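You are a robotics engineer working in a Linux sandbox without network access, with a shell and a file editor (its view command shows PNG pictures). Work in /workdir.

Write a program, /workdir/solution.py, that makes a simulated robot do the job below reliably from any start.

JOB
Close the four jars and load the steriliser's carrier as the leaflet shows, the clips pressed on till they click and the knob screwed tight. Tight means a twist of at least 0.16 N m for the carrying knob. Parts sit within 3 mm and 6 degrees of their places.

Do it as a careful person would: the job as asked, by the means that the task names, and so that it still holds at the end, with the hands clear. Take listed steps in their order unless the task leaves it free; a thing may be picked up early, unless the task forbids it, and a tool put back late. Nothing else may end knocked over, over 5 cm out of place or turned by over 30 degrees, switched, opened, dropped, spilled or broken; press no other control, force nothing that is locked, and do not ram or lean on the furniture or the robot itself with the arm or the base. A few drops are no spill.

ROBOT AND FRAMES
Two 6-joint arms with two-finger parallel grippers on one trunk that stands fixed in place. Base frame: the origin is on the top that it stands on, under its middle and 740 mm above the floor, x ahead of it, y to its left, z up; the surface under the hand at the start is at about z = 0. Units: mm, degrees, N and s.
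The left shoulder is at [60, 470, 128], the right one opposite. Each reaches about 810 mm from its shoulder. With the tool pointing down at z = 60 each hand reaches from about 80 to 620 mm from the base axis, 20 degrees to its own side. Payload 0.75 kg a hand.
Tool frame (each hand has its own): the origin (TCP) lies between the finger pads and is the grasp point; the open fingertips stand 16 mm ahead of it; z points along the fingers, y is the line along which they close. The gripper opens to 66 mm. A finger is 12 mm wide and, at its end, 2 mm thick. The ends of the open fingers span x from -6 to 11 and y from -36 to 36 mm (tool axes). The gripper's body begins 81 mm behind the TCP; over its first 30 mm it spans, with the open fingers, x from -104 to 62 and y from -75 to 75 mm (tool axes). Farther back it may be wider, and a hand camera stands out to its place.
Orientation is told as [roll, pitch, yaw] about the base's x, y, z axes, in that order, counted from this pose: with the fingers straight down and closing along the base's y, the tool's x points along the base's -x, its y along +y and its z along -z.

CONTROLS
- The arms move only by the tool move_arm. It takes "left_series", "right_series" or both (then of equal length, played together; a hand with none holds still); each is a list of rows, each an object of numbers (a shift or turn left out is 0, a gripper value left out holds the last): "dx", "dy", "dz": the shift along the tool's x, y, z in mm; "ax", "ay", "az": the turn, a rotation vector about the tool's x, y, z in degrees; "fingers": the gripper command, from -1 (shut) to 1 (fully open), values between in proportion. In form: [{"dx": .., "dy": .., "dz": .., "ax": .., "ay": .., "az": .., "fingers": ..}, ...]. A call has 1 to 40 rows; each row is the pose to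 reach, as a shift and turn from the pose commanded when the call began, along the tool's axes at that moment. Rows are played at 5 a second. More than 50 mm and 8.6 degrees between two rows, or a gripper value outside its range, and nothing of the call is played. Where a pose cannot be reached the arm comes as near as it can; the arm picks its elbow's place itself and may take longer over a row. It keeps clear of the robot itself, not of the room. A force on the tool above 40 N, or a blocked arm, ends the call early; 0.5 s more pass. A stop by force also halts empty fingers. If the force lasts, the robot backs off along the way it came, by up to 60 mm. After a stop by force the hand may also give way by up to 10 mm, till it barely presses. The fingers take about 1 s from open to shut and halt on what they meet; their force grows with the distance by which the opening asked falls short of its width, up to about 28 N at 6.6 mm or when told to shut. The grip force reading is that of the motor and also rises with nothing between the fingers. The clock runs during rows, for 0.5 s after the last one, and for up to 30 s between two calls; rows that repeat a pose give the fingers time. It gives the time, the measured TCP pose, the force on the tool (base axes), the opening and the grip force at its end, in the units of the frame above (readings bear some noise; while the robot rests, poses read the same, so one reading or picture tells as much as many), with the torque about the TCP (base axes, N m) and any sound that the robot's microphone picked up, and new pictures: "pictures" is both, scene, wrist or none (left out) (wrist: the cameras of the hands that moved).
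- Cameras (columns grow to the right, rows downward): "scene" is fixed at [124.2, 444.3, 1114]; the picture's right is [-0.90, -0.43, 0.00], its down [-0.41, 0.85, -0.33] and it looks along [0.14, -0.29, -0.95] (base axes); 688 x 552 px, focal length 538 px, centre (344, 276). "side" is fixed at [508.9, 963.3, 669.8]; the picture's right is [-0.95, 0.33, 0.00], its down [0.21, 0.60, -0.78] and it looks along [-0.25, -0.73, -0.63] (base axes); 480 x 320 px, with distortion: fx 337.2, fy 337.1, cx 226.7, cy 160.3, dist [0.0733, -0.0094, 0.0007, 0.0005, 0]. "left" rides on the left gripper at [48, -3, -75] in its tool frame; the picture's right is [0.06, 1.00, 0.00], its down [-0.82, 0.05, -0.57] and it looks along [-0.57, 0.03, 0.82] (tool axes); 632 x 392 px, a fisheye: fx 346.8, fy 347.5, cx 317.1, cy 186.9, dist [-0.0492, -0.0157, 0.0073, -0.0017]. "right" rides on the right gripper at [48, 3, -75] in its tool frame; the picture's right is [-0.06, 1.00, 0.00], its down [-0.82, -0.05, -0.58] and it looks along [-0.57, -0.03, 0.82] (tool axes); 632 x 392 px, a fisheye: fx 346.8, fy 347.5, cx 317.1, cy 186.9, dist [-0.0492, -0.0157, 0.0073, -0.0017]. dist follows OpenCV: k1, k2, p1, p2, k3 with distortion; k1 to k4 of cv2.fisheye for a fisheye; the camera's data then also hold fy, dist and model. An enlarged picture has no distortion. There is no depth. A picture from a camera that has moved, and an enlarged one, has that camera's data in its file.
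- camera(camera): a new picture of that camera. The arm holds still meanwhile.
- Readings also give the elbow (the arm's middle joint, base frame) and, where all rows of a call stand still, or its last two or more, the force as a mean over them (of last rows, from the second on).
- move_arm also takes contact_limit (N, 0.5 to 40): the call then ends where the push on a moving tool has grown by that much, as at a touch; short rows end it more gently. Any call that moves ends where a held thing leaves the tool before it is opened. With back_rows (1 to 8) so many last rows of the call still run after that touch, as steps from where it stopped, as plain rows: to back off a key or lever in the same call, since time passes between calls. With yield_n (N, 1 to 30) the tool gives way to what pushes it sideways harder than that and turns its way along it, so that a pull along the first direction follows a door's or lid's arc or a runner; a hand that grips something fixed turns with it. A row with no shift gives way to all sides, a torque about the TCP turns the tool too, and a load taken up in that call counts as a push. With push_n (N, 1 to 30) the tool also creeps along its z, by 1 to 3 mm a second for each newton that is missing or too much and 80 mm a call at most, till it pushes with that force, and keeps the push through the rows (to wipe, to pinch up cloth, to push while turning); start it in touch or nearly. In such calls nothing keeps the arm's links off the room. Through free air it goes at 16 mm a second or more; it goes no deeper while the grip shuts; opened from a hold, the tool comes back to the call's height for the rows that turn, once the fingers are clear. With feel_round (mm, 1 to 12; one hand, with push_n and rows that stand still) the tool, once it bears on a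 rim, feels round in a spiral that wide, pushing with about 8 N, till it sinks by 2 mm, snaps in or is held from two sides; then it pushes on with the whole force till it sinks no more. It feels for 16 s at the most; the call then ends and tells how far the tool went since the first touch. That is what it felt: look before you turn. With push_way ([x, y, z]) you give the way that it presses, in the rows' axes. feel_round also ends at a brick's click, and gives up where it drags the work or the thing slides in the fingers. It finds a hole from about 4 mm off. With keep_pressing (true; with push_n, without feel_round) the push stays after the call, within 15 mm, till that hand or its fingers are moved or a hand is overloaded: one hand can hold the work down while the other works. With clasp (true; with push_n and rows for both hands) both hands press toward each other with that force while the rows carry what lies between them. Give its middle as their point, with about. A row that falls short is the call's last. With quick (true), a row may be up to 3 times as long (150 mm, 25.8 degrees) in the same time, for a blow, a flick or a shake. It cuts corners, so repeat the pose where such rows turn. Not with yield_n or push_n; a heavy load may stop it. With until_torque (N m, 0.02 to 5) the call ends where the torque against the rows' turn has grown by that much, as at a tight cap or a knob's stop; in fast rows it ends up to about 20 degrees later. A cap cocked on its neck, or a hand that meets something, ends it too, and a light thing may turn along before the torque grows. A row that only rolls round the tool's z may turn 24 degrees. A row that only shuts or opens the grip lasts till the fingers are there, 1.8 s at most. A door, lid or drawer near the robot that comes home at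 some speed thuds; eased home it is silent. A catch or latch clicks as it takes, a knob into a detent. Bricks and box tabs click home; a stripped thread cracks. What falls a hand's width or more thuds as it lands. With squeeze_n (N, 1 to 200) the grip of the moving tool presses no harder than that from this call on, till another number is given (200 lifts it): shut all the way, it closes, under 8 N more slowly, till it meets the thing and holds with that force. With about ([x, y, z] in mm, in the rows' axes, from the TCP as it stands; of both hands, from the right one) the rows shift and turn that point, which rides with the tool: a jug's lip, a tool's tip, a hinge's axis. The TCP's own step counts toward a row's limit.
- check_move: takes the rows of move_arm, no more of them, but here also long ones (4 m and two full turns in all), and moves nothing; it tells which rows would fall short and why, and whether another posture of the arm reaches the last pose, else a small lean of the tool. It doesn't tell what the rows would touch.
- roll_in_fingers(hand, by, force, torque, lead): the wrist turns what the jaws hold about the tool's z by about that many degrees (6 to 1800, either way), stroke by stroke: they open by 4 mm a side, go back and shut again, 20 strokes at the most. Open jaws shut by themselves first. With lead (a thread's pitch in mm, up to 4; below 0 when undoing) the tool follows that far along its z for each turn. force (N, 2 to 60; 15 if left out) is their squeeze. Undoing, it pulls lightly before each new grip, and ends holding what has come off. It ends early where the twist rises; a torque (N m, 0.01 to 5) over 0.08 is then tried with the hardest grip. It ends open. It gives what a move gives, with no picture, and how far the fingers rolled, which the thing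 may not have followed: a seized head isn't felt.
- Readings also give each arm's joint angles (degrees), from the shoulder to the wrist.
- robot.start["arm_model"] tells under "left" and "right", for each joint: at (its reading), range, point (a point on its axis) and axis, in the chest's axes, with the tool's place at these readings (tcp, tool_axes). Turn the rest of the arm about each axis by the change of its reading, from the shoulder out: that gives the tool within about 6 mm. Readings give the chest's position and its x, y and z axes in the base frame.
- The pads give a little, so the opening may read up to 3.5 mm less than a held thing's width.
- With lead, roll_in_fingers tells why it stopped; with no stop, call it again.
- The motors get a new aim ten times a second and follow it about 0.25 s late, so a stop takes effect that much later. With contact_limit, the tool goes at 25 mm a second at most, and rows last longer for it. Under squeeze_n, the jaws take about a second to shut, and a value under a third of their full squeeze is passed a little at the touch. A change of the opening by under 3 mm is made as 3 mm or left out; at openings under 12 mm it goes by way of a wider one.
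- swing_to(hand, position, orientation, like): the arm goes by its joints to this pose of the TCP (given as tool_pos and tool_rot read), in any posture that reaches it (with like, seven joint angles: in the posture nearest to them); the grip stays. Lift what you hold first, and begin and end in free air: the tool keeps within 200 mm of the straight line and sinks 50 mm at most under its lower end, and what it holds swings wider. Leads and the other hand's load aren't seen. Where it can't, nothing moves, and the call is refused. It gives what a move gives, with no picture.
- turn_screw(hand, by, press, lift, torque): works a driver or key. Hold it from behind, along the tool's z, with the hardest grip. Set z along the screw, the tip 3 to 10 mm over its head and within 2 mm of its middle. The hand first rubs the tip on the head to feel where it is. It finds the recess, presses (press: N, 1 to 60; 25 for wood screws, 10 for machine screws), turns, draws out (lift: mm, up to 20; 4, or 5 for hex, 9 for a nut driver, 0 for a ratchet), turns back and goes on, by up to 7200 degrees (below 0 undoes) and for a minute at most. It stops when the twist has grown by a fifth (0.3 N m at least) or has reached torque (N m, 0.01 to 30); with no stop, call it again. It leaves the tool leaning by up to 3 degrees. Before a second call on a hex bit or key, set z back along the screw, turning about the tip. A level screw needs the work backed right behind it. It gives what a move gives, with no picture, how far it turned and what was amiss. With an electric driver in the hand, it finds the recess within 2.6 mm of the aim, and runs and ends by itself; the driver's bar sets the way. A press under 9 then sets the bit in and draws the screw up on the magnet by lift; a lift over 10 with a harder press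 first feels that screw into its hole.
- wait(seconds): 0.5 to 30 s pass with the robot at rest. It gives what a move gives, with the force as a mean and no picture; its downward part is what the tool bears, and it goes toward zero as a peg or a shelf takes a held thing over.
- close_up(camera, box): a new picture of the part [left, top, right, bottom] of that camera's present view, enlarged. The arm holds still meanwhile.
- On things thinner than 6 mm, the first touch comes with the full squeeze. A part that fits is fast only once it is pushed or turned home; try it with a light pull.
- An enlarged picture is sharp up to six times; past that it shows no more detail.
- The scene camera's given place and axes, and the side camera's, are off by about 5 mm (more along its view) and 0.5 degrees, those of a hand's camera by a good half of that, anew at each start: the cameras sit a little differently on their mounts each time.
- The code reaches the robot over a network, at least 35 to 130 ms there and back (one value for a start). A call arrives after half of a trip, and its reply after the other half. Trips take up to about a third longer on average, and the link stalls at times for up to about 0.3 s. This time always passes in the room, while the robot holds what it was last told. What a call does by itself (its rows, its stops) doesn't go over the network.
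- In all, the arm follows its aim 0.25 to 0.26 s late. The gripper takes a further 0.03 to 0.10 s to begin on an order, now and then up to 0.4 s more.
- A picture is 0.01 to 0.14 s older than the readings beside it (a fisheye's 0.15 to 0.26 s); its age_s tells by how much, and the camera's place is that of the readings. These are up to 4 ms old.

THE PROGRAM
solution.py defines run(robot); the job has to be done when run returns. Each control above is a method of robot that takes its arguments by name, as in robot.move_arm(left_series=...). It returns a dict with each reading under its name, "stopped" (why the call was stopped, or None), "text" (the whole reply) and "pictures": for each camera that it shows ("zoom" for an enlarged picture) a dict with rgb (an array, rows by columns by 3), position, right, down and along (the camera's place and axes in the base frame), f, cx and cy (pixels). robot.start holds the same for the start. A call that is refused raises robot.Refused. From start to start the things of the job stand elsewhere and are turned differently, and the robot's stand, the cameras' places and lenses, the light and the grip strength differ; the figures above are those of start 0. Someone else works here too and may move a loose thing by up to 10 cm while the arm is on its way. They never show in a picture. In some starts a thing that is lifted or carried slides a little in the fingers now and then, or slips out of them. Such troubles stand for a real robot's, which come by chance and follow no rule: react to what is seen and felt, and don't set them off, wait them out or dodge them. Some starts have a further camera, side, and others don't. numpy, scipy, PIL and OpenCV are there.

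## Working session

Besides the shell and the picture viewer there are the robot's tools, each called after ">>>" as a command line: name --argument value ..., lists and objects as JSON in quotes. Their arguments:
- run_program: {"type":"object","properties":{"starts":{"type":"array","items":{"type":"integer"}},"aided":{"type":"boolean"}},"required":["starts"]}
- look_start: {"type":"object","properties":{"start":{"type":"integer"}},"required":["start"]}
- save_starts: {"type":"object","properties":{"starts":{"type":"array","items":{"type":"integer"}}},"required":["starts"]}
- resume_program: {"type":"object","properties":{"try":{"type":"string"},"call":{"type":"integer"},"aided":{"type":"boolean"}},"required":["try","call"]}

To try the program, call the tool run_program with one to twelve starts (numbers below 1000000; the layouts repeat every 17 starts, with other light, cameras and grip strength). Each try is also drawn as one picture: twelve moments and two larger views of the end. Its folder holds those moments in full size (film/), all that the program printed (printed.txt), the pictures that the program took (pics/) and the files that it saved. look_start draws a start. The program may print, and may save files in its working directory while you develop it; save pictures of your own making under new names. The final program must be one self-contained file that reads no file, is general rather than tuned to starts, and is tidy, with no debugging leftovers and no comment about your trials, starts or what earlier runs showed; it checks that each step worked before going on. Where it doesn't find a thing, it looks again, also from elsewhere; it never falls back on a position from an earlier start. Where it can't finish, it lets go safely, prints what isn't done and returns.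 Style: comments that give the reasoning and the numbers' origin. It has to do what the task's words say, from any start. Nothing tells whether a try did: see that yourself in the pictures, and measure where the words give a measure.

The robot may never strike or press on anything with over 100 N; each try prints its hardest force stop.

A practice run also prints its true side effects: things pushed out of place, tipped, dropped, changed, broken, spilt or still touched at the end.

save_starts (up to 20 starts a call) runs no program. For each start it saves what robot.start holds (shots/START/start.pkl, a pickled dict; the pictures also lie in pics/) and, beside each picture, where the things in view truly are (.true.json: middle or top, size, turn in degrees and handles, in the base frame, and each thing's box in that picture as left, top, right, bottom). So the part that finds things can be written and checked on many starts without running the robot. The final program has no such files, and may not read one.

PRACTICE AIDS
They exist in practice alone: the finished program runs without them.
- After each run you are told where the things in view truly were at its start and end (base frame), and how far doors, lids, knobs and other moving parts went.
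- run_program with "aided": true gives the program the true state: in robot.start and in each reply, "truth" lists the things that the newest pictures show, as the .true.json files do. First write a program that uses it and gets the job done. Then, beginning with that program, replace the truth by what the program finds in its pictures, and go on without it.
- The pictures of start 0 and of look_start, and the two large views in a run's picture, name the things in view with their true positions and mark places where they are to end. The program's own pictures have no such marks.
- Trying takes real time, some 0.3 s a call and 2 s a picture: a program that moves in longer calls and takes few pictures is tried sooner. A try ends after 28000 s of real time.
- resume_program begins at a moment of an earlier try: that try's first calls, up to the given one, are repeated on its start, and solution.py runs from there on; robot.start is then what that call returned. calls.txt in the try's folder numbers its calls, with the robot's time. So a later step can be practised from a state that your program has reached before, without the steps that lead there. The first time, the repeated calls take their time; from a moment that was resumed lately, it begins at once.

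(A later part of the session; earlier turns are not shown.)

```bash
cd /workdir && cat src/j_hands.py
```

```text
# ---------------------------------------------------------------------------------------------
# Taking things and putting them down
# ---------------------------------------------------------------------------------------------

def vantage(arm, tool, points, balls, blocks, pillars, mask, rolls):
    """The posture in free air, close to this tool pose, from which the camera best sees the points.

    mask is the camera's view with the fingers, and what they hold, marked as hidden.
    """
    aside, back, up, inward, roll = grid([0, 12, 25, 40, 60, 80, 130], [0, 30, 55], [0, 15, 35, 60, 90, 120],
                                         [0, 35], rolls).T
    home = unit((SHOULDERS[arm.side] - tool)[:2, 3])
    tools = shift(*np.outer(home, inward), up) @ tool @ turn("z", roll) @ shift(aside, 0, -back)
    postures = arm.solve(tools)
    gaps = arm_clearance(arm, postures, balls, blocks, 14)
    able = arm.allows(postures) & (gaps > 4)
    if not able.any():
        raise Trouble(f"the {arm.side} hand has no room to look")
    cameras, points = arm.camera(postures[able]), points[::len(points) // 60 + 1]
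    seen = (mask.shows(mask.at(np.eye(4)).pixels(apply(inverse(cameras), points)), 12)
            & [unobstructed(points, camera[:3, 3], pillars) for camera in cameras]).mean(1)
    # A grazing view tells little about the distance.
    grazing = np.maximum(0.55 - unit(cameras[:, :3, 3] - points.mean(0))[:, 2], 0)
    costs = length(tools[:, :3, 3] - tool[:3, 3]) / 450 + np.abs(roll) / 900 + (14 - gaps) / 25
    return postures[able][np.argmax(seen - grazing - costs[able])]


class Load:
    """A thing in a hand. held is its pose in the tool frame, width the opening that it left."""

    PIVOT = TIP - [0, 0, 6]     # the middle of what the pads touch
    PADS = np.eye(3)[:, [0, 2, 1]]  # their plane, and its normal
    # How far the held pose may be off (mm and degrees along the tool's axes). The closing fingers
    # centre a thing and square it to their pads; later it moves little, unless it slides.
    NEW, KNOWN, SLID = [0.6, 2, 0.6, 0.7, 0.9, 3], [0.4, 0.3, 0.4, 0.4, 1, 0.5], [4, 2, 4, 3, 6, 4]

    def __init__(self, arm, thing, grip, held):
        self.arm, self.thing, self.grip, self.held, self.width = arm, thing, grip, held, arm.opening
        self.handling = HANDLING[thing.kind]
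        self.taken_at, self.taken_from = arm.tool(), thing.pose

    @property
    def pose(self):
        return self.arm.tool() @ self.held

    @property
    def raised(self):
        """The tool's pose with the thing lifted clear of where it was taken."""
        return shift(0, 0, self.handling.lift) @ self.taken_at

    def balls(self):
        points = apply(self.held, self.thing.kind.points[::4])
        return np.vstack([hand_balls(self.width), np.column_stack([points, np.full(len(points), 2)])])

    def masked(self, view):
        """The view without the held thing; a seal hides only what lies behind its ring."""
        if self.thing.kind is SEAL:
            for part in turn("z", np.arange(0, 360, 20)):
                view.hide(apply(self.pose @ part, grid([21.5, 29.5], [-5, 5], [0, 4])), 2)
            view.hide(apply(self.pose, grid([26, 40], [-6, 6], [0, 4])), 2)
        else:
            view.hide(apply(self.pose, self.thing.kind.points), 4)
        return view

    def fit_within(self, shape, view, doubt, reach, spins=()):
        swings = [turn(axis, times * size) for axis, size in zip("yz", doubt[4:]) for times in (0, -1, 1, -2, 2)]
        guesses = [*(shift(*self.PIVOT) @ np.array(swings) @ shift(*-self.PIVOT) @ self.held),
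                   *(self.held @ turn("z", spin) for spin in spins)]
        modes = np.column_stack([about(self.PIVOT, self.held, doubt),
                                 gap(self.held @ turn("z", max(spins, default=0) / 2), self.held)])
        return locate(shape, view, guesses, modes, reach, 1, self.PADS, centred=True)

    def fit(self, shape, view, usual):
        """The held pose that best fits a view given in the tool frame.

        Much is hidden by the fingers, and a free fit would wander along the line of sight.
        So it is held to the usual doubt, unless a slide clearly fits better.
        """
        # A seal that slides between the pads spins about its own middle.
        spins = (-5, 5, -10, 10, -15, 15) if self.thing.kind is SEAL else ()
        held = self.fit_within(shape, view, usual, usual[1] + 1)
        slid = self.fit_within(shape, view, self.SLID, 10, spins)
        # Where little of it shows, some slide always fits a bit better.
        telling = min(held.seen, slid.seen) > 0.4 or held.score < self.handling.sure
        log('  scores %.2f %.2f'%(held.score,slid.score),'WIDE %s'%'!' if telling and slid.score > held.score + 0.06 else '')  # DEV
        return slid if telling and slid.score > held.score + 0.06 else held

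    def fit_thermometer(self, view):
        """Seen end on, its ticks and digits pass for edges. So its cap is found first, then its swing about that."""
        top = self.held @ shift(0, 0, CAP_LEVEL)
        cap = locate(CAP_SHAPE, view, [top], [6, 2, 6, 3, 8, 3], 14, 1, self.PADS, keep=4, centred=True).pose
        beside_cap = view.at(view.pose)
        beside_cap.hide(apply(cap, CAP_SHAPE.edges[:, POINT]), 4)

        def refine(picture, guess, play):
            modes = about(cap[:3, 3], guess, [play, play, play, 1, 1, 1])
            return Fit(THERMOMETER_SHAPE, [picture], guess, modes, widths=(6, 4, 3, 2, 1.5, 1, 1))

        def merit(fit):
            """Misses count against hits, so the scale is taken to be hidden only if it is found nowhere."""
            return (fit.score - 0.4 - 0.015 * abs(gap(fit.pose, self.held)[4])) * fit.count

        swung = nudge(top, grid(*(cap - top)[:3, 3], 0, np.arange(-15, 16), 0)) @ shift(0, 0, -CAP_LEVEL)
        return refine(view, max((refine(beside_cap, guess, 0.1) for guess in swung), key=merit).pose, 0.5)

    def check(self, usual=KNOWN):
        """See in a picture of the hand whether the thing has slid along the pads or swung on them."""
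        arm, self.thing.pose = self.arm, self.pose
        view = arm.picture(self.thing.points, 40)
        shape = self.thing.shape_from(view.eye)
        view = view.at(inverse(arm.tool()) @ view.pose)
        fit = self.fit_thermometer(view) if self.thing.kind is THERMOMETER else self.fit(shape, view, usual).judged()
        slide = to_six(shift(*-self.PIVOT) @ fit.pose @ self.grip.pose @ shift(*self.PIVOT))
        log('in hand',self.thing.kind.name,gap(fit.pose,self.held),'score %.2f seen %.2f'%(fit.score,fit.seen),'open',arm.opening,'slide',slide);show(view,shape,fit.pose)  # DEV
        if fit.score < self.handling.sure or abs(arm.opening - self.width) > 4:
            raise Trouble(f"the {self.thing.kind.name} is not held as it should be")
        self.held = fit.pose
        # Beyond this the fingers would be in the way at the seat; so it gets a new grip if it can.
        if self.handling.rests and (length(slide[[0, 2]]) > 8 or length(slide[3:5]) > 11):
            raise Trouble(f"the {self.thing.kind.name} hangs askew")


class Hands(Bench):
    """Moves one thing at a time, and measures it with the hand camera at every step."""

    def __init__(self, robot):
        super().__init__(robot)
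        self.load = None

    def masked(self, view, thing):
        """The view without the load, and without the clips and the knob where they lie higher than the thing."""
        for other in self.all(CLIP, KNOB):
            if other.middle[2] > thing.middle[2] + 5 and not (self.load and self.load.thing is other):
                view.hide(other.points, 4)
        return self.load.masked(view) if self.load else view

    def fit(self, arm, thing, spread, settled=False):
        """Fit the thing within spread mm of where it is thought to be, in a new picture.

        The height of a settled thing is known, which counts where only a part of it is in sight.
        """
        view = arm.picture(thing.points, 30 + 2 * spread)
        view = self.masked(view, thing)
        shape, pillars = thing.shape_from(view.eye), self.pillars(thing)
        yaws = [0] if lean(thing.pose) < 10 and thing.kind not in (SEAL, CLIP, CARRIER) else [0, -spread / 2, spread / 2]
        guesses = [nudge(thing.pose, [0, 0, z, 0, 0, yaw]) for z in ([0] if settled else [0, -2, 2]) for yaw in yaws]
        pivot = apply(thing.pose, [shape.edges[:, POINT].mean(0)])[0]
        doubt = [spread, spread, 0.8, 0.5, 0.5, 4] if settled else [3, 3, 2, 1.5, 1.5, 4]
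        fit = locate(shape, view, guesses, about(pivot, thing.pose, doubt), spread, max(0.7, spread / 10),
                     pillars=pillars, centred=settled).judged()
        # A ring's edges fit at any turn, and those of its tab only when they are close already.
        if thing.kind is SEAL and fit.score > SEAL.enough[2] and abs(spin := tab_turn(view, fit.pose)) > 2:
            turned = fit.pose @ turn("z", spin + np.array([0, -3, 3]))
            other = locate(shape, view, turned, about(pivot, turned[0], doubt), 1, 0.7, pillars=pillars)
            log('TAB',spin,fit.score,other.score)  # DEV
            fit = other if other.score > fit.score else fit
        log('measure',thing.kind.name,'moved',gap(fit.pose,thing.pose),'score %.2f seen %.2f'%(fit.score,fit.seen));show(view,shape,fit.pose,pillars)  # DEV
        return fit

    def measure(self, arm, thing, spread, settled=False):
        """The thing's pose. Where it isn't clearly found at once, it is looked for farther round."""
        fit = self.fit(arm, thing, spread, settled)
        if fit.seen < 0.1:      # hidden, which is no sign that it has gone
            return thing.pose
        if fit.score < thing.kind.enough[2] + 0.1:
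            wider = self.fit(arm, thing, 2 * spread + 4, settled)
            fit = wider if wider.seen > 0.1 and wider.score > fit.score + 0.03 else fit
        if fit.score < thing.kind.enough[2]:
            raise Lost(thing)
        return fit.pose

    def bulk(self, arm):
        if self.load and self.load.arm is arm:
            return self.load.balls(), self.blocks(self.load.thing)
        return super().bulk(arm)

    def go_by_joints(self, arm, posture, pace=40):
        """Glass and rubber hang by the pads' friction alone, so a load is carried more slowly."""
        super().go_by_joints(arm, posture, 28 if self.load else pace)

    def stow(self, arm):
        """A load is not swung out over the floor; it waits over the place that it came from."""
        if self.load and self.load.arm is arm:
            self.go_to(arm, self.load.raised)
        else:
            super().stow(arm)

    def step_back(self, arm, opening):
        """Draw an empty hand back if it is close to something, or would be with this opening."""
        swept = np.vstack([hand_balls(width) for width in np.linspace(arm.opening, opening, 4)])
        if clearance(carried(arm.tool(), swept), [part for thing in self.things for part in thing.blocks()]) < 2:
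            log('STEP BACK')  # DEV
            arm.go(arm.line(arm.tool() @ BACK_OFF), pace=10)

    def set_opening(self, arm, opening):
        """Make an empty hand ready, without catching hold of anything on the way."""
        self.step_back(arm, opening)
        arm.set_fingers(opening)
        if arm.opening > opening + 3.5:
            self.open_up(arm, FULL_OPENING)
            raise Trouble(f"something is between the {arm.side} hand's fingers")

    def look_at(self, arm, thing, tool, spread, settled=False):
        """Measure a thing from close to this tool pose."""
        mask = arm.without_fingers(arm.lens, arm.opening)
        points = apply(thing.pose, thing.shape_from((tool @ arm.mount)[:3, 3] + 60 * UP).edges[:, POINT])
        if thing.kind is CARRIER:   # only the part that the load is to go into matters
            points = points[length((points - (tool @ self.load.held)[:3, 3])[:, :2]) < 40]
        balls, blocks = self.bulk(arm)
        if self.load:
            mask, rolls = self.load.masked(mask), [0]
        else:   # an empty hand may roll its camera round to a better side, but is not to straddle anything
            balls, rolls = np.vstack([balls, hand_balls(0)]), [0, 90, -90, 180]
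        self.go_by_joints(arm, vantage(arm, tool, points, balls, blocks, self.pillars(thing), mask, rolls))
        return self.measure(arm, thing, spread, settled)

    def take(self, arm, thing, grip, blocks):
        """Measure the thing, and close the fingers on it."""
        self.use(arm)
        self.set_opening(arm, grip.opening)
        thing.pose, skew = best_turn(arm, thing, grip, thing.pose, blocks, picking=True)
        thing.pose = self.look_at(arm, thing, grip.tool(thing.pose, skew), 14)
        tool = grip.tool(thing.pose, skew)
        joints = arm.solve(np.array([tool, tool @ BACK_OFF]))
        if (np.any((joints < JOINT_LOW - 4) | (joints > JOINT_HIGH + 4))
                or arm_clearance(arm, joints, behind_tips(hand_balls(grip.opening)), blocks).min() < -3):
            raise Trouble(f"the {thing.kind.name} lies otherwise than was planned for")
        self.go_to(arm, tool @ BACK_OFF)
        arm.settle(tool @ shift(0, 0, -22), TIP, -tool[:3, 2], 1.5)
        # Someone may have moved it since, so one last look before the fingers go down round it.
        fit = self.fit(arm, thing, 3, settled=True)
        if fit.seen > 0.3 and fit.score < 0.7 * thing.kind.enough[2]:
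            raise Lost(thing)
        try:
            self.close_in(arm, tool)
        except Trouble:
            self.open_up(arm, grip.opening)
            raise
        arm.set_fingers(0)
        log('gripped',arm.opening,arm.reply[arm.side+'_finger_force'],'skew',skew)  # DEV
        # The pads give by up to 3.5 mm, and a rubber wall by some more.
        if not max(1, grip.width - 6) < arm.opening < grip.width + 6:
            self.open_up(arm, grip.opening)
            raise Trouble(f"the {thing.kind.name} was missed")
        # The fingers have centred it and squared it to their pads; only the miss along the pads remains.
        miss = to_six(inverse(arm.tool()) @ tool) * [1, 0, 1, 0, 1, 0]
        self.load = Load(arm, thing, grip, to_pose(miss) @ inverse(grip.pose))

    def unease(self, tools):
        """Over 1 where the shoulder is too weak to lift the load, or it would be lifted beside the table's edge."""
        load = self.load
        strain = gravity_load(load.arm.solve(tools))[..., 1] - MOST_LOAD if load.thing.kind in JARS else -1
        return np.maximum(1 + 2 * strain, (130 - self.from_edge(tools)) / 55).clip(0)

    def raise_load(self, blocks):
        load = self.load
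        if self.unease(load.arm.tool()) > 1:
            self.draw_in(blocks)
        self.lift(load.raised)
        load.check(Load.NEW)    # only now does it hang by the grip, and show if it tips

    @staticmethod
    def close_in(arm, tool):
        """Bring the open fingers round a thing in one go if they can, since rocking may push it away."""
        for short in (8, 0):
            arm.advance(tool @ shift(0, 0, -short), catch_up=True)
            log('  in',short,arm.miss(tool @ shift(0, 0, -short), TIP))  # DEV
            arm.check_free(tool @ shift(0, 0, -short), TIP, 6)
        if length(arm.miss(tool, TIP)) > 1.6:
            arm.settle(tool, TIP, -tool[:3, 2], 1.3)

    def draw_in(self, blocks):
        """Slide the load over the table toward the shoulder, to where it can be lifted at ease."""
        load, arm = self.load, self.load.arm
        aside, way, yaw = grid(np.arange(-90, 91, 15), [30, 50, 70, 90, 110], [0, -10, 10, -20, 20]).T
        home = np.radians(bearing((SHOULDERS[arm.side] - load.pose)[:2, 3]) + aside)
        steps = np.column_stack([way * np.cos(home), way * np.sin(home), 0 * way, 0 * way, 0 * way, yaw])
        tools = nudge(shift(0, 0, 4) @ arm.tool(), np.linspace(0.1, 1, 10)[:, None, None] * steps)
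        gaps = arm_clearance(arm, arm.solve(shift(0, 0, 10) @ tools), load.balls(), blocks).min(0)
        costs = posture_cost(arm, tools).max(0) + way / 400 + np.exp(-gaps.clip(0) / 4) + self.unease(tools[-1]) / 2
        best = np.argmin(np.where(gaps > 1, costs, np.inf))
        log('DRAW',steps[best],costs[best],gaps[best],gravity_load(arm.joints)[1],gravity_load(arm.solve(tools[-1,best]))[1])  # DEV
        if gaps[best] > 1 and np.isfinite(costs[best]):
            try:
                arm.go(arm.solve(tools[:, best]), pace=10)
            finally:
                # Should it have to be put back, then here.
                sunk = shift(0, 0, load.taken_at[2, 3] - arm.tool()[2, 3])
                load.taken_at, load.taken_from = sunk @ arm.tool(), sunk @ load.pose
            log('  drawn',arm.miss(tools[-1,best],TIP),arm.reply[arm.side+'_wrist_force'])  # DEV

    def lift(self, tool):
        """At a stretch the joints' friction may swallow most of a lift, so what is missing is made up."""
        arm = self.load.arm
        for _ in range(4):
            arm.go(arm.line(tool), pace=10)
            log('  lift',arm.miss(tool,TIP))  # DEV
            if arm.miss(tool, TIP)[2] > -5:
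                break

    def carry(self, place, blocks, hosts=()):
        """Bring the load to just above its place. Tells the tool's pose for it at the place.

        Of the hosts that the load is to sit on, the first that shows is measured from nearly the
        same posture, so that what errors the arm has left cancel out.
        """
        load, arm = self.load, self.load.arm
        self.use(arm)
        lift = shift(0, 0, load.handling.lift)
        place, _ = best_turn(arm, load.thing, load.grip, place, blocks)
        for host in hosts:
            try:
                pose = self.look_at(arm, host, lift @ place @ inverse(load.held), 3, settled=True)
            except Lost:
                if host is hosts[-1]:
                    raise
                continue
            place = shift(*apply(pose @ inverse(host.pose), [place[:3, 3]])[0] - place[:3, 3]) @ place
            host.pose[:2, 3] = pose[:2, 3]
            break
        self.go_to(arm, lift @ place @ inverse(load.held))
        load.check()
        return place @ inverse(load.held)

    def lower(self, tool, mouth, to=-1.5):
        """Lower the load through the mouth of its place; tells how far above the place it stopped."""
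        arm, foot = self.load.arm, self.load.held[:3, 3]
        arm.settle(shift(0, 0, mouth + 3) @ tool, foot, UP, (0.6, 0.6, 2.0))
        for height in np.linspace(mouth + 3, to, int((mouth + 3 - to) / 10) + 2)[1:]:
            stopped = arm.advance(shift(0, 0, height) @ tool)
            log('  down',round(height,1),arm.miss(tool, foot),arm.reply[arm.side+'_wrist_force'],arm.reply['stopped'],arm.reply.get('heard'))  # DEV
            if stopped:
                raise Trouble(f"the {arm.side} arm was stopped: {stopped}")
            # The arm gives by about 1 mm for each newton, so lagging by 7 mm means a light touch.
            if arm.miss(tool, foot)[2] > height + 7:
                break
        return arm.miss(tool, foot)[2]

    @staticmethod
    def open_up(arm, opening):
        arm.set_fingers(opening)
        arm.go(arm.line(arm.tool() @ BACK_OFF), pace=10)

    def let_go(self, pose=None):
        """Open the hand and draw it back. The load comes to lie in this pose, if that is known."""
        load, self.load = self.load, None
        load.thing.pose = load.pose if pose is None else pose
        self.open_up(load.arm, load.grip.opening)

    def put_down(self, place, blocks):
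        """Set the load on the table or the rack, and let go only once it has come down."""
        for _ in range(3):
            tool = self.carry(place, blocks)
            if self.lower(tool, 0) < 5:
                return self.let_go(tool @ self.load.held)
            self.lift(shift(0, 0, 10) @ self.load.arm.tool())
        raise Trouble(f"the {self.load.thing.kind.name} does not come down")

    def confirm_load(self):
        """After a trouble, find out whether the hand still holds its load."""
        load = self.load
        load.arm.set_fingers(0)
        if load.arm.opening < max(1, load.width - 4):
            self.load, load.thing.pose = None, load.pose
            raise Lost(load.thing)
        load.width = load.arm.opening

    def put_back(self):
        """Free the hand where it took its load: however that hangs, there is room for both."""
        load = self.load
        self.go_to(load.arm, load.raised)
        load.arm.follow(load.arm.line(load.taken_at), pace=5, learn=False, contact_limit=20)
        self.let_go(load.taken_from)

    def set_down(self):
        """As a last resort, lower the load straight down till something bears it."""
        arm = self.load.arm
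        drop = apply(self.load.pose, self.load.thing.kind.points)[:, 2].min() + 3
        arm.follow(arm.line(shift(0, 0, -drop) @ arm.tool()), pace=5, learn=False, contact_limit=8)
        self.let_go()

    def reach_over(self, arm, tools, opening, blocks, costs=0):
        """Choose the handiest of these tool poses, and bring the hand to just above it."""
        costs = stance_cost(arm, tools, [opening], 18, blocks) + costs
        if not np.isfinite(costs.min()):
            raise Trouble(f"the {arm.side} hand has no room")
        self.set_opening(arm, opening)
        self.go_to(arm, shift(0, 0, 18) @ tools[costs.argmin()])
        return tools[costs.argmin()]
```

>>> run_program --starts '[282,283,284,285,286,287,288,289,290,291,292,293]' --aided true

```text
start 282: the program ran to its end; ended at 1739 s after 1086 calls; force stops 0; side effects: none; picture: runs/046_start282/film.png
truly, at the start (base frame, mm): jar carrier middle [340.0, 0.0, 74.0], turned -90.0 degrees; cherry jar middle [364.0, 403.0, 41.0], turned 56.0 degrees; rubber seal middle [243.0, -190.0, 18.0], turned 179.0 degrees; glass lid middle [162.0, 120.0, 9.0], turned 128.0 degrees; bean jar middle [141.0, 217.0, 41.0], turned 41.0 degrees; rubber seal middle [241.0, -274.0, 18.0], turned 179.0 degrees; glass lid middle [308.0, 555.0, 9.0], turned 176.0 degrees; mirabelle jar middle [479.0, 512.0, 41.0], turned 149.0 degrees; rubber seal middle [239.0, -358.0, 18.0], turned 179.0 degrees; glass lid middle [415.0, 209.0, 9.0], turned -156.0 degrees; damson jar middle [514.0, -40.0, 41.0], turned -107.0 degrees; rubber seal middle [236.0, -442.0, 18.0], turned 179.0 degrees; glass lid middle [162.0, 340.0, 9.0], turned 170.0 degrees; preserving thermometer middle [357.0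, -196.0, 98.0], turned -106.0 degrees; spring clip middle [87.0, -129.0, 7.0], turned 161.0 degrees; spring clip middle [410.0, -313.0, 7.0], turned -117.0 degrees
truly, at the end (base frame, mm): jar carrier middle [340.0, 0.0, 74.0], turned -90.0 degrees; cherry jar middle [385.0, 47.0, 53.0], turned -31.0 degrees; rubber seal middle [298.0, -43.0, 92.0], turned 43.0 degrees; glass lid middle [389.0, -46.0, 95.0], turned 143.0 degrees; bean jar middle [388.0, -46.0, 53.0], turned -105.0 degrees; rubber seal middle [392.0, -50.0, 92.0], turned -45.0 degrees; glass lid middle [292.0, 47.0, 95.0], turned 86.0 degrees; mirabelle jar middle [292.0, 47.0, 53.0], turned 74.0 degrees; rubber seal middle [295.0, 43.0, 92.0], turned -45.0 degrees; glass lid middle [386.0, 47.0, 95.0], turned -125.0 degrees; damson jar middle [294.0, -47.0, 53.0], turned -65.0 degrees; rubber seal middle [389.0, 51.0, 92.0], turned 45.0 degrees; glass lid middle [295.0, -46.0, 95.0], turned -88.0 degrees; preserving thermometer middle [427.0, 1.0, 104.0], turned 43.0 degrees; spring clip middle [292.0, 47.0, 99.0], turned 90.0 degrees; spring clip middle [385.0, 47.0, 99.0], turned -90.0 degrees
Trouble: the damson jar is not where it was
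The jars are closed and the carrier is loaded.

start 283: the program ran to its end; ended at 1925 s after 1224 calls; force stops 0; side effects: none; picture: runs/046_start283/film.png
truly, at the start (base frame, mm): jar carrier middle [390.0, -50.0, 74.0], turned -90.0 degrees; cherry jar middle [284.0, 204.0, 41.0], turned 57.0 degrees; rubber seal middle [195.0, -242.0, 18.0], turned -169.0 degrees; glass lid middle [187.0, -109.0, 9.0], turned 163.0 degrees; bean jar middle [325.0, 102.0, 41.0], turned -92.0 degrees; rubber seal middle [211.0, -325.0, 18.0], turned -169.0 degrees; glass lid middle [351.0, 435.0, 9.0], turned -137.0 degrees; mirabelle jar middle [207.0, 348.0, 41.0], turned -136.0 degrees; rubber seal middle [227.0, -407.0, 18.0], turned -169.0 degrees; glass lid middle [428.0, 152.0, 9.0], turned -131.0 degrees; damson jar middle [446.0, 255.0, 41.0], turned 152.0 degrees; rubber seal middle [243.0, -490.0, 18.0], turned -169.0 degrees; glass lid middle [159.0, 46.0, 9.0], turned 54.0 degrees; preserving thermometer middle [581.0, -211.0, 98.0], turned -120.0 degrees; spring clip middle [627.0, -89.0, 7.0], turned 13.0 degrees; spring clip middle [615.0, -319.0, 7.0], turned -162.0 degrees
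truly, at the end (base frame, mm): jar carrier middle [379.0, -102.0, 74.0], turned -90.0 degrees; cherry jar middle [427.0, -57.0, 53.0], turned -152.0 degrees; rubber seal middle [430.0, -153.0, 92.0], turned -45.0 degrees; glass lid middle [334.0, -149.0, 95.0], turned 149.0 degrees; bean jar middle [426.0, -150.0, 53.0], turned -41.0 degrees; rubber seal middle [336.0, -59.0, 92.0], turned -45.0 degrees; glass lid middle [427.0, -57.0, 95.0], turned -31.0 degrees; mirabelle jar middle [332.0, -55.0, 53.0], turned 133.0 degrees; rubber seal middle [431.0, -54.0, 92.0], turned 45.0 degrees; glass lid middle [332.0, -56.0, 95.0], turned 153.0 degrees; damson jar middle [333.0, -148.0, 53.0], turned -107.0 degrees; rubber seal middle [337.0, -145.0, 92.0], turned 45.0 degrees; glass lid middle [427.0, -149.0, 95.0], turned -38.0 degrees; preserving thermometer middle [468.0, -103.0, 104.0], turned 15.0 degrees; spring clip middle [426.0, -150.0, 99.0], turned -91.0 degrees; spring clip middle [333.0, -148.0, 99.0], turned 89.0 degrees
Trouble: the left camera's views of the carrier do not agree
Trouble: the left arm was stopped: stopped in row 4 (left hand): the held thing left the tool; the commanded pose is now the measured one
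Trouble: the damson jar is not where it was
Trouble: the right arm was stopped: stopped in row 12 (right hand): the held thing left the tool; the commanded pose is now the measured one
Trouble: the seal is not where it was
Trouble: the clip sits askew
The jars are closed and the carrier is loaded.

start 284: the program ran to its end; ended at 2015 s after 1229 calls; force stops 0; side effects: none; picture: runs/046_start284/film.png
truly, at the start (base frame, mm): jar carrier middle [343.0, 39.0, 74.0], turned -1.0 degrees; cherry jar middle [442.0, 546.0, 41.0], turned 7.0 degrees; rubber seal middle [280.0, -140.0, 18.0], turned -179.0 degrees; glass lid middle [543.0, -72.0, 9.0], turned -2.0 degrees; bean jar middle [462.0, 317.0, 41.0], turned -91.0 degrees; rubber seal middle [281.0, -224.0, 18.0], turned -179.0 degrees; glass lid middle [121.0, 300.0, 9.0], turned 149.0 degrees; mirabelle jar middle [536.0, 222.0, 41.0], turned -59.0 degrees; rubber seal middle [283.0, -308.0, 18.0], turned -179.0 degrees; glass lid middle [403.0, 220.0, 9.0], turned 28.0 degrees; damson jar middle [322.0, 330.0, 41.0], turned 22.0 degrees; rubber seal middle [284.0, -392.0, 18.0], turned -179.0 degrees; glass lid middle [268.0, 499.0, 9.0], turned -9.0 degrees; preserving thermometer middle [533.0, -165.0, 98.0], turned -88.0 degrees; spring clip middle [615.0, 8.0, 7.0], turned 164.0 degrees; spring clip middle [113.0, -121.0, 7.0], turned -75.0 degrees
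truly, at the end (base frame, mm): jar carrier middle [405.0, 49.0, 74.0], turned 1.0 degrees; cherry jar middle [357.0, 93.0, 53.0], turned -69.0 degrees; rubber seal middle [363.0, 4.0, 92.0], turned 46.0 degrees; glass lid middle [453.0, 4.0, 95.0], turned 88.0 degrees; bean jar middle [450.0, 97.0, 53.0], turned -170.0 degrees; rubber seal middle [454.0, 101.0, 92.0], turned 46.0 degrees; glass lid middle [359.0, 0.0, 95.0], turned -73.0 degrees; mirabelle jar middle [359.0, 0.0, 53.0], turned -28.0 degrees; rubber seal middle [449.0, 8.0, 92.0], turned 133.0 degrees; glass lid middle [357.0, 93.0, 95.0], turned 14.0 degrees; damson jar middle [453.0, 4.0, 53.0], turned -159.0 degrees; rubber seal middle [353.0, 97.0, 92.0], turned 135.0 degrees; glass lid middle [450.0, 97.0, 95.0], turned -98.0 degrees; preserving thermometer middle [403.0, 137.0, 104.0], turned -14.0 degrees; spring clip middle [453.0, 4.0, 99.0], turned -179.0 degrees; spring clip middle [357.0, 93.0, 99.0], turned 1.0 degrees
Trouble: the left camera's views of the carrier do not agree
Trouble: the bean jar does not go in
The jars are closed and the carrier is loaded.

start 285: the program ran to its end; ended at 1964 s after 1216 calls; force stops 0; side effects: none; picture: runs/046_start285/film.png
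truly, at the start (base frame, mm): jar carrier middle [390.0, 50.0, 74.0], turned -90.0 degrees; cherry jar middle [442.0, 525.0, 41.0], turned -126.0 degrees; rubber seal middle [271.0, -117.0, 18.0], turned -177.0 degrees; glass lid middle [428.0, 320.0, 9.0], turned 131.0 degrees; bean jar middle [428.0, 223.0, 41.0], turned -35.0 degrees; rubber seal middle [274.0, -201.0, 18.0], turned -177.0 degrees; glass lid middle [202.0, 509.0, 9.0], turned -125.0 degrees; mirabelle jar middle [128.0, 240.0, 41.0], turned 91.0 degrees; rubber seal middle [278.0, -285.0, 18.0], turned -177.0 degrees; glass lid middle [301.0, 302.0, 9.0], turned 179.0 degrees; damson jar middle [426.0, 415.0, 41.0], turned -84.0 degrees; rubber seal middle [282.0, -369.0, 18.0], turned -177.0 degrees; glass lid middle [222.0, 198.0, 9.0], turned 167.0 degrees; preserving thermometer middle [396.0, -172.0, 98.0], turned -99.0 degrees; spring clip middle [650.0, -128.0, 7.0], turned -135.0 degrees; spring clip middle [600.0, 12.0, 7.0], turned -116.0 degrees
truly, at the end (base frame, mm): jar carrier middle [390.0, 50.0, 74.0], turned -90.0 degrees; cherry jar middle [437.0, 96.0, 53.0], turned -125.0 degrees; rubber seal middle [440.0, 99.0, 92.0], turned 44.0 degrees; glass lid middle [437.0, 96.0, 95.0], turned 146.0 degrees; bean jar middle [436.0, 3.0, 53.0], turned 166.0 degrees; rubber seal middle [348.0, 8.0, 92.0], turned 45.0 degrees; glass lid middle [436.0, 2.0, 95.0], turned 29.0 degrees; mirabelle jar middle [343.0, 98.0, 53.0], turned 103.0 degrees; rubber seal middle [440.0, -1.0, 92.0], turned -45.0 degrees; glass lid middle [344.0, 3.0, 95.0], turned 119.0 degrees; damson jar middle [344.0, 4.0, 53.0], turned 176.0 degrees; rubber seal middle [346.0, 94.0, 92.0], turned -45.0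 degrees; glass lid middle [342.0, 98.0, 95.0], turned 167.0 degrees; preserving thermometer middle [478.0, 51.0, 104.0], turned -140.0 degrees; spring clip middle [343.0, 98.0, 99.0], turned 90.0 degrees; spring clip middle [437.0, 96.0, 99.0], turned 89.0 degrees
Trouble: the seal is not where it was
Trouble: the knob does not go in
The jars are closed and the carrier is loaded.

start 286: the program ran to its end; ended at 1821 s after 1096 calls; force stops 1, the hardest at 51 N; side effects: none; picture: runs/046_start286/film.png
truly, at the start (base frame, mm): jar carrier middle [327.0, -4.0, 74.0], turned -93.0 degrees; cherry jar middle [54.0, 149.0, 41.0], turned 1.0 degrees; rubber seal middle [240.0, -174.0, 18.0], turned 180.0 degrees; glass lid middle [433.0, 244.0, 9.0], turned -58.0 degrees; bean jar middle [344.0, 197.0, 41.0], turned -10.0 degrees; rubber seal middle [240.0, -258.0, 18.0], turned 180.0 degrees; glass lid middle [269.0, 406.0, 9.0], turned -175.0 degrees; mirabelle jar middle [467.0, 469.0, 41.0], turned -119.0 degrees; rubber seal middle [240.0, -342.0, 18.0], turned 180.0 degrees; glass lid middle [83.0, 331.0, 9.0], turned -11.0 degrees; damson jar middle [316.0, 320.0, 41.0], turned 19.0 degrees; rubber seal middle [240.0, -426.0, 18.0], turned 180.0 degrees; glass lid middle [255.0, 199.0, 9.0], turned -150.0 degrees; preserving thermometer middle [347.0, -281.0, 98.0], turned -86.0 degrees; spring clip middle [597.0, -32.0, 7.0], turned 7.0 degrees; spring clip middle [73.0, -163.0, 7.0], turned -157.0 degrees
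truly, at the end (base frame, mm): jar carrier middle [326.0, -4.0, 74.0], turned -92.0 degrees; cherry jar middle [375.0, 40.0, 53.0], turned -30.0 degrees; rubber seal middle [376.0, -57.0, 92.0], turned -47.0 degrees; glass lid middle [375.0, 39.0, 95.0], turned -134.0 degrees; bean jar middle [372.0, -53.0, 53.0], turned -173.0 degrees; rubber seal middle [284.0, 41.0, 92.0], turned -46.0 degrees; glass lid middle [279.0, -48.0, 95.0], turned -146.0 degrees; mirabelle jar middle [281.0, 43.0, 53.0], turned 180.0 degrees; rubber seal middle [283.0, -45.0, 92.0], turned 42.0 degrees; glass lid middle [372.0, -53.0, 95.0], turned -148.0 degrees; damson jar middle [278.0, -48.0, 53.0], turned -137.0 degrees; rubber seal middle [379.0, 43.0, 92.0], turned 44.0 degrees; glass lid middle [281.0, 43.0, 95.0], turned -153.0 degrees; preserving thermometer middle [414.0, -8.0, 104.0], turned -41.0 degrees; spring clip middle [372.0, -53.0, 99.0], turned -92.0 degrees; spring clip middle [281.0, 43.0, 99.0], turned 88.0 degrees
The jars are closed and the carrier is loaded.

start 287: the program ran to its end; ended at 1747 s after 1069 calls; force stops 0; side effects: none; picture: runs/046_start287/film.png
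truly, at the start (base frame, mm): jar carrier middle [420.0, -49.0, 74.0], turned -91.0 degrees; cherry jar middle [220.0, 66.0, 41.0], turned 126.0 degrees; rubber seal middle [201.0, -246.0, 18.0], turned -164.0 degrees; glass lid middle [313.0, 187.0, 9.0], turned -174.0 degrees; bean jar middle [223.0, -35.0, 41.0], turned 2.0 degrees; rubber seal middle [224.0, -327.0, 18.0], turned -164.0 degrees; glass lid middle [425.0, 517.0, 9.0], turned 27.0 degrees; mirabelle jar middle [216.0, 215.0, 41.0], turned 41.0 degrees; rubber seal middle [247.0, -408.0, 18.0], turned -164.0 degrees; glass lid middle [494.0, 225.0, 9.0], turned 12.0 degrees; damson jar middle [402.0, 307.0, 41.0], turned 91.0 degrees; rubber seal middle [270.0, -489.0, 18.0], turned -164.0 degrees; glass lid middle [244.0, 323.0, 9.0], turned -92.0 degrees; preserving thermometer middle [542.0, -304.0, 98.0], turned -96.0 degrees; spring clip middle [574.0, -104.0, 7.0], turned -111.0 degrees; spring clip middle [234.0, -112.0, 7.0], turned 175.0 degrees
truly, at the end (base frame, mm): jar carrier middle [420.0, -49.0, 74.0], turned -91.0 degrees; cherry jar middle [466.0, -4.0, 53.0], turned -124.0 degrees; rubber seal middle [378.0, -92.0, 92.0], turned 44.0 degrees; glass lid middle [373.0, -96.0, 95.0], turned -9.0 degrees; bean jar middle [465.0, -97.0, 53.0], turned 6.0 degrees; rubber seal middle [377.0, -5.0, 92.0], turned -46.0 degrees; glass lid middle [466.0, -98.0, 95.0], turned 74.0 degrees; mirabelle jar middle [373.0, -3.0, 53.0], turned 65.0 degrees; rubber seal middle [471.0, 0.0, 92.0], turned 45.0 degrees; glass lid middle [373.0, -3.0, 95.0], turned 11.0 degrees; damson jar middle [373.0, -96.0, 53.0], turned -148.0 degrees; rubber seal middle [470.0, -102.0, 92.0], turned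 -46.0 degrees; glass lid middle [467.0, -5.0, 95.0], turned -17.0 degrees; preserving thermometer middle [508.0, -50.0, 104.0], turned -53.0 degrees; spring clip middle [465.0, -97.0, 99.0], turned -90.0 degrees; spring clip middle [373.0, -3.0, 99.0], turned 89.0 degrees
Trouble: the lid is not where it was
The jars are closed and the carrier is loaded.

start 288: the program ran to its end; ended at 1964 s after 1176 calls; force stops 0; side effects: none; picture: runs/046_start288/film.png
truly, at the start (base frame, mm): jar carrier middle [372.0, 24.0, 74.0], turned -74.0 degrees; cherry jar middle [461.0, 507.0, 41.0], turned -172.0 degrees; rubber seal middle [236.0, -193.0, 18.0], turned -178.0 degrees; glass lid middle [142.0, 43.0, 9.0], turned 118.0 degrees; bean jar middle [447.0, 224.0, 41.0], turned 40.0 degrees; rubber seal middle [238.0, -277.0, 18.0], turned -178.0 degrees; glass lid middle [299.0, 252.0, 9.0], turned 12.0 degrees; mirabelle jar middle [152.0, 335.0, 41.0], turned 40.0 degrees; rubber seal middle [240.0, -361.0, 18.0], turned -178.0 degrees; glass lid middle [126.0, 201.0, 9.0], turned -18.0 degrees; damson jar middle [454.0, 400.0, 41.0], turned 60.0 degrees; rubber seal middle [243.0, -445.0, 18.0], turned -178.0 degrees; glass lid middle [342.0, 365.0, 9.0], turned -32.0 degrees; preserving thermometer middle [576.0, -114.0, 98.0], turned -130.0 degrees; spring clip middle [23.0, -301.0, 7.0], turned -40.0 degrees; spring clip middle [551.0, -239.0, 7.0], turned 67.0 degrees
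truly, at the end (base frame, mm): jar carrier middle [371.0, 24.0, 74.0], turned -74.0 degrees; cherry jar middle [404.0, 81.0, 53.0], turned 88.0 degrees; rubber seal middle [344.0, -29.0, 92.0], turned 61.0 degrees; glass lid middle [341.0, -34.0, 95.0], turned 109.0 degrees; bean jar middle [429.0, -8.0, 53.0], turned 167.0 degrees; rubber seal middle [434.0, -11.0, 92.0], turned -29.0 degrees; glass lid middle [314.0, 55.0, 95.0], turned -1.0 degrees; mirabelle jar middle [314.0, 56.0, 53.0], turned 74.0 degrees; rubber seal middle [318.0, 53.0, 92.0], turned -29.0 degrees; glass lid middle [429.0, -9.0, 95.0], turned 118.0 degrees; damson jar middle [340.0, -34.0, 53.0], turned 32.0 degrees; rubber seal middle [407.0, 86.0, 92.0], turned 61.0 degrees; glass lid middle [404.0, 81.0, 95.0], turned -107.0 degrees; preserving thermometer middle [456.0, 48.0, 104.0], turned -130.0 degrees; spring clip middle [314.0, 56.0, 99.0], turned 106.0 degrees; spring clip middle [340.0, -34.0, 99.0], turned 106.0 degrees
Trouble: the damson jar is not where it was
Trouble: the right arm was stopped: a row was out of reach
Trouble: the right arm was stopped: a row was out of reach
Trouble: the right arm was stopped: a row was out of reach
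Trouble: the right arm was stopped: a row was out of reach
The jars are closed and the carrier is loaded.

start 289: the program ran to its end; ended at 1916 s after 1212 calls; force stops 0; side effects: none; picture: runs/046_start289/film.png
truly, at the start (base frame, mm): jar carrier middle [374.0, 45.0, 74.0], turned -92.0 degrees; cherry jar middle [193.0, 301.0, 41.0], turned -99.0 degrees; rubber seal middle [223.0, -137.0, 18.0], turned 178.0 degrees; glass lid middle [552.0, 182.0, 9.0], turned 3.0 degrees; bean jar middle [488.0, 333.0, 41.0], turned 152.0 degrees; rubber seal middle [220.0, -221.0, 18.0], turned 178.0 degrees; glass lid middle [178.0, 41.0, 9.0], turned 155.0 degrees; mirabelle jar middle [474.0, 588.0, 41.0], turned 169.0 degrees; rubber seal middle [217.0, -305.0, 18.0], turned 178.0 degrees; glass lid middle [425.0, 451.0, 9.0], turned 24.0 degrees; damson jar middle [554.0, 74.0, 41.0], turned 128.0 degrees; rubber seal middle [214.0, -389.0, 18.0], turned 178.0 degrees; glass lid middle [209.0, 419.0, 9.0], turned 134.0 degrees; preserving thermometer middle [573.0, -156.0, 98.0], turned -92.0 degrees; spring clip middle [649.0, -237.0, 7.0], turned 86.0 degrees; spring clip middle [551.0, -19.0, 7.0], turned -44.0 degrees
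truly, at the end (base frame, mm): jar carrier middle [374.0, 46.0, 74.0], turned -92.0 degrees; cherry jar middle [421.0, 91.0, 53.0], turned -42.0 degrees; rubber seal middle [425.0, 93.0, 92.0], turned 43.0 degrees; glass lid middle [326.0, -1.0, 95.0], turned -79.0 degrees; bean jar middle [419.0, -3.0, 53.0], turned -50.0 degrees; rubber seal middle [332.0, 89.0, 92.0], turned -47.0 degrees; glass lid middle [421.0, 90.0, 95.0], turned -131.0 degrees; mirabelle jar middle [329.0, 93.0, 53.0], turned 109.0 degrees; rubber seal middle [423.0, -8.0, 92.0], turned -46.0 degrees; glass lid middle [329.0, 92.0, 95.0], turned -23.0 degrees; damson jar middle [326.0, 0.0, 53.0], turned 169.0 degrees; rubber seal middle [330.0, 3.0, 92.0], turned 42.0 degrees; glass lid middle [419.0, -4.0, 95.0], turned -106.0 degrees; preserving thermometer middle [462.0, 42.0, 104.0], turned -95.0 degrees; spring clip middle [421.0, 91.0, 99.0], turned -92.0 degrees; spring clip middle [329.0, 93.0, 99.0], turned -92.0 degrees
Trouble: the left hand has met something
The jars are closed and the carrier is loaded.

start 290: the program ran to its end; ended at 1802 s after 1133 calls; force stops 1, the hardest at 40 N; side effects: none; picture: runs/046_start290/film.png
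truly, at the start (base frame, mm): jar carrier middle [189.0, 20.0, 74.0], turned 168.0 degrees; cherry jar middle [491.0, 249.0, 41.0], turned 135.0 degrees; rubber seal middle [246.0, -193.0, 18.0], turned 180.0 degrees; glass lid middle [432.0, 152.0, 9.0], turned 85.0 degrees; bean jar middle [441.0, 21.0, 41.0], turned -140.0 degrees; rubber seal middle [246.0, -277.0, 18.0], turned 180.0 degrees; glass lid middle [45.0, 261.0, 9.0], turned -31.0 degrees; mirabelle jar middle [262.0, 522.0, 41.0], turned -23.0 degrees; rubber seal middle [245.0, -361.0, 18.0], turned 180.0 degrees; glass lid middle [184.0, 273.0, 9.0], turned 97.0 degrees; damson jar middle [480.0, 412.0, 41.0], turned 40.0 degrees; rubber seal middle [245.0, -445.0, 18.0], turned 180.0 degrees; glass lid middle [347.0, 314.0, 9.0], turned -41.0 degrees; preserving thermometer middle [568.0, -118.0, 98.0], turned -87.0 degrees; spring clip middle [77.0, -177.0, 7.0], turned -4.0 degrees; spring clip middle [454.0, -484.0, 7.0], turned 175.0 degrees
truly, at the end (base frame, mm): jar carrier middle [189.0, 20.0, 74.0], turned 168.0 degrees; cherry jar middle [225.0, -36.0, 53.0], turned 91.0 degrees; rubber seal middle [240.0, 53.0, 92.0], turned -147.0 degrees; glass lid middle [152.0, 76.0, 95.0], turned 58.0 degrees; bean jar middle [133.0, -15.0, 53.0], turned -105.0 degrees; rubber seal middle [229.0, -40.0, 92.0], turned -57.0 degrees; glass lid middle [246.0, 56.0, 95.0], turned 48.0 degrees; mirabelle jar middle [245.0, 56.0, 53.0], turned -17.0 degrees; rubber seal middle [156.0, 72.0, 92.0], turned -57.0 degrees; glass lid middle [226.0, -35.0, 95.0], turned 87.0 degrees; damson jar middle [153.0, 75.0, 53.0], turned -40.0 degrees; rubber seal middle [128.0, -17.0, 92.0], turned -147.0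 degrees; glass lid middle [133.0, -15.0, 95.0], turned -112.0 degrees; preserving thermometer middle [170.0, -65.0, 104.0], turned 70.0 degrees; spring clip middle [225.0, -36.0, 99.0], turned -11.0 degrees; spring clip middle [153.0, 75.0, 99.0], turned 169.0 degrees
Trouble: the mirabelle jar is not where it was
Trouble: the left hand has met something
Trouble: the damson jar is not where it was
The jars are closed and the carrier is loaded.

start 291: the program ran to its end; ended at 1761 s after 1113 calls; force stops 0; side effects: none; picture: runs/046_start291/film.png
truly, at the start (base frame, mm): jar carrier middle [395.0, -51.0, 74.0], turned -89.0 degrees; cherry jar middle [403.0, 212.0, 41.0], turned -27.0 degrees; rubber seal middle [283.0, -239.0, 18.0], turned -180.0 degrees; glass lid middle [330.0, 116.0, 9.0], turned 75.0 degrees; bean jar middle [203.0, -9.0, 41.0], turned 116.0 degrees; rubber seal middle [284.0, -323.0, 18.0], turned -180.0 degrees; glass lid middle [172.0, 246.0, 9.0], turned -145.0 degrees; mirabelle jar middle [399.0, 389.0, 41.0], turned -34.0 degrees; rubber seal middle [285.0, -407.0, 18.0], turned -180.0 degrees; glass lid middle [527.0, 275.0, 9.0], turned -50.0 degrees; damson jar middle [267.0, 240.0, 41.0], turned 66.0 degrees; rubber seal middle [285.0, -491.0, 18.0], turned -180.0 degrees; glass lid middle [208.0, 424.0, 9.0], turned 13.0 degrees; preserving thermometer middle [509.0, -225.0, 98.0], turned -105.0 degrees; spring clip middle [581.0, -41.0, 7.0], turned -123.0 degrees; spring clip middle [387.0, -320.0, 7.0], turned 153.0 degrees
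truly, at the end (base frame, mm): jar carrier middle [395.0, -51.0, 74.0], turned -89.0 degrees; cherry jar middle [440.0, -3.0, 53.0], turned -178.0 degrees; rubber seal middle [447.0, -100.0, 92.0], turned -45.0 degrees; glass lid middle [444.0, -95.0, 95.0], turned 76.0 degrees; bean jar middle [444.0, -96.0, 53.0], turned 152.0 degrees; rubber seal middle [355.0, -94.0, 92.0], turned 45.0 degrees; glass lid middle [439.0, -4.0, 95.0], turned 6.0 degrees; mirabelle jar middle [348.0, -7.0, 53.0], turned -44.0 degrees; rubber seal middle [352.0, -11.0, 92.0], turned -46.0 degrees; glass lid middle [348.0, -7.0, 95.0], turned -124.0 degrees; damson jar middle [350.0, -98.0, 53.0], turned -116.0 degrees; rubber seal middle [443.0, 0.0, 92.0], turned 46.0 degrees; glass lid middle [351.0, -98.0, 95.0], turned 177.0 degrees; preserving thermometer middle [483.0, -49.0, 104.0], turned -119.0 degrees; spring clip middle [444.0, -96.0, 99.0], turned -89.0 degrees; spring clip middle [440.0, -3.0, 99.0], turned -89.0 degrees
Trouble: the clip lies otherwise than was planned for
Trouble: the clip sits askew
The jars are closed and the carrier is loaded.

start 292: the program ran to its end; ended at 1875 s after 1159 calls; force stops 0; side effects: none; picture: runs/046_start292/film.png
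truly, at the start (base frame, mm): jar carrier middle [347.0, 91.0, 74.0], turned -88.0 degrees; cherry jar middle [232.0, 567.0, 41.0], turned 160.0 degrees; rubber seal middle [232.0, -103.0, 18.0], turned 170.0 degrees; glass lid middle [458.0, 374.0, 9.0], turned -13.0 degrees; bean jar middle [138.0, 280.0, 41.0], turned 84.0 degrees; rubber seal middle [218.0, -186.0, 18.0], turned 170.0 degrees; glass lid middle [432.0, 288.0, 9.0], turned -95.0 degrees; mirabelle jar middle [365.0, 589.0, 41.0], turned 24.0 degrees; rubber seal middle [203.0, -269.0, 18.0], turned 170.0 degrees; glass lid middle [309.0, 258.0, 9.0], turned 96.0 degrees; damson jar middle [409.0, 491.0, 41.0], turned 161.0 degrees; rubber seal middle [189.0, -352.0, 18.0], turned 170.0 degrees; glass lid middle [239.0, 391.0, 9.0], turned -2.0 degrees; preserving thermometer middle [491.0, -96.0, 98.0], turned -92.0 degrees; spring clip middle [192.0, 0.0, 7.0], turned -108.0 degrees; spring clip middle [618.0, 1.0, 7.0], turned -87.0 degrees
truly, at the end (base frame, mm): jar carrier middle [347.0, 91.0, 74.0], turned -88.0 degrees; cherry jar middle [391.0, 140.0, 53.0], turned 26.0 degrees; rubber seal middle [395.0, 145.0, 92.0], turned 48.0 degrees; glass lid middle [391.0, 140.0, 95.0], turned 27.0 degrees; bean jar middle [395.0, 45.0, 53.0], turned 95.0 degrees; rubber seal middle [307.0, 46.0, 92.0], turned 48.0 degrees; glass lid middle [304.0, 43.0, 95.0], turned -150.0 degrees; mirabelle jar middle [299.0, 135.0, 53.0], turned -53.0 degrees; rubber seal middle [399.0, 41.0, 92.0], turned -44.0 degrees; glass lid middle [300.0, 134.0, 95.0], turned 82.0 degrees; damson jar middle [303.0, 43.0, 53.0], turned -77.0 degrees; rubber seal middle [303.0, 131.0, 92.0], turned -44.0 degrees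; glass lid middle [395.0, 45.0, 95.0], turned -31.0 degrees; preserving thermometer middle [435.0, 95.0, 104.0], turned 0.0 degrees; spring clip middle [395.0, 45.0, 99.0], turned 92.0 degrees; spring clip middle [391.0, 140.0, 99.0], turned -88.0 degrees
Trouble: the left arm was stopped: stopped in row 6 (left hand): the held thing left the tool; the commanded pose is now the measured one
Trouble: the damson jar is not where it was
Trouble: the clip is not where it was
The jars are closed and the carrier is loaded.

start 293: the program ran to its end; ended at 1962 s after 1228 calls; force stops 1, the hardest at 40 N; side effects: none; picture: runs/046_start293/film.png
truly, at the start (base frame, mm): jar carrier middle [372.0, 97.0, 74.0], turned -96.0 degrees; cherry jar middle [141.0, 320.0, 41.0], turned -96.0 degrees; rubber seal middle [301.0, -118.0, 18.0], turned -179.0 degrees; glass lid middle [186.0, 31.0, 9.0], turned -58.0 degrees; bean jar middle [453.0, 310.0, 41.0], turned -170.0 degrees; rubber seal middle [302.0, -202.0, 18.0], turned -179.0 degrees; glass lid middle [326.0, 317.0, 9.0], turned -81.0 degrees; mirabelle jar middle [471.0, 407.0, 41.0], turned 145.0 degrees; rubber seal middle [303.0, -286.0, 18.0], turned -179.0 degrees; glass lid middle [222.0, 476.0, 9.0], turned -133.0 degrees; damson jar middle [642.0, -10.0, 41.0], turned -17.0 degrees; rubber seal middle [304.0, -370.0, 18.0], turned -179.0 degrees; glass lid middle [350.0, 433.0, 9.0], turned -136.0 degrees; preserving thermometer middle [610.0, -116.0, 98.0], turned -108.0 degrees; spring clip middle [203.0, -296.0, 7.0], turned 111.0 degrees; spring clip middle [493.0, -152.0, 7.0], turned 17.0 degrees
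truly, at the end (base frame, mm): jar carrier middle [372.0, 97.0, 74.0], turned -96.0 degrees; cherry jar middle [423.0, 138.0, 53.0], turned -44.0 degrees; rubber seal middle [427.0, 140.0, 92.0], turned 39.0 degrees; glass lid middle [321.0, 56.0, 95.0], turned -78.0 degrees; bean jar middle [412.0, 47.0, 53.0], turned 130.0 degrees; rubber seal middle [325.0, 60.0, 92.0], turned 39.0 degrees; glass lid middle [330.0, 147.0, 95.0], turned -101.0 degrees; mirabelle jar middle [330.0, 148.0, 53.0], turned 104.0 degrees; rubber seal middle [416.0, 44.0, 92.0], turned -51.0 degrees; glass lid middle [413.0, 47.0, 95.0], turned -155.0 degrees; damson jar middle [321.0, 57.0, 53.0], turned 176.0 degrees; rubber seal middle [333.0, 144.0, 92.0], turned -52.0 degrees; glass lid middle [423.0, 137.0, 95.0], turned -126.0 degrees; preserving thermometer middle [460.0, 88.0, 104.0], turned -67.0 degrees; spring clip middle [423.0, 138.0, 99.0], turned -97.0 degrees; spring clip middle [412.0, 47.0, 99.0], turned -97.0 degrees
Trouble: the left arm was stopped: stopped in row 4 (left hand): the held thing left the tool; the commanded pose is now the measured one
Trouble: the cherry jar is not where it was
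Trouble: the right arm was stopped: stopped in row 17 (right hand): the held thing left the tool; the commanded pose is now the measured one
Trouble: the seal is not where it was
Trouble: the seal hangs askew
Trouble: the seal is not where it was
Trouble: the seal hangs askew
The jars are closed and the carrier is loaded.
```

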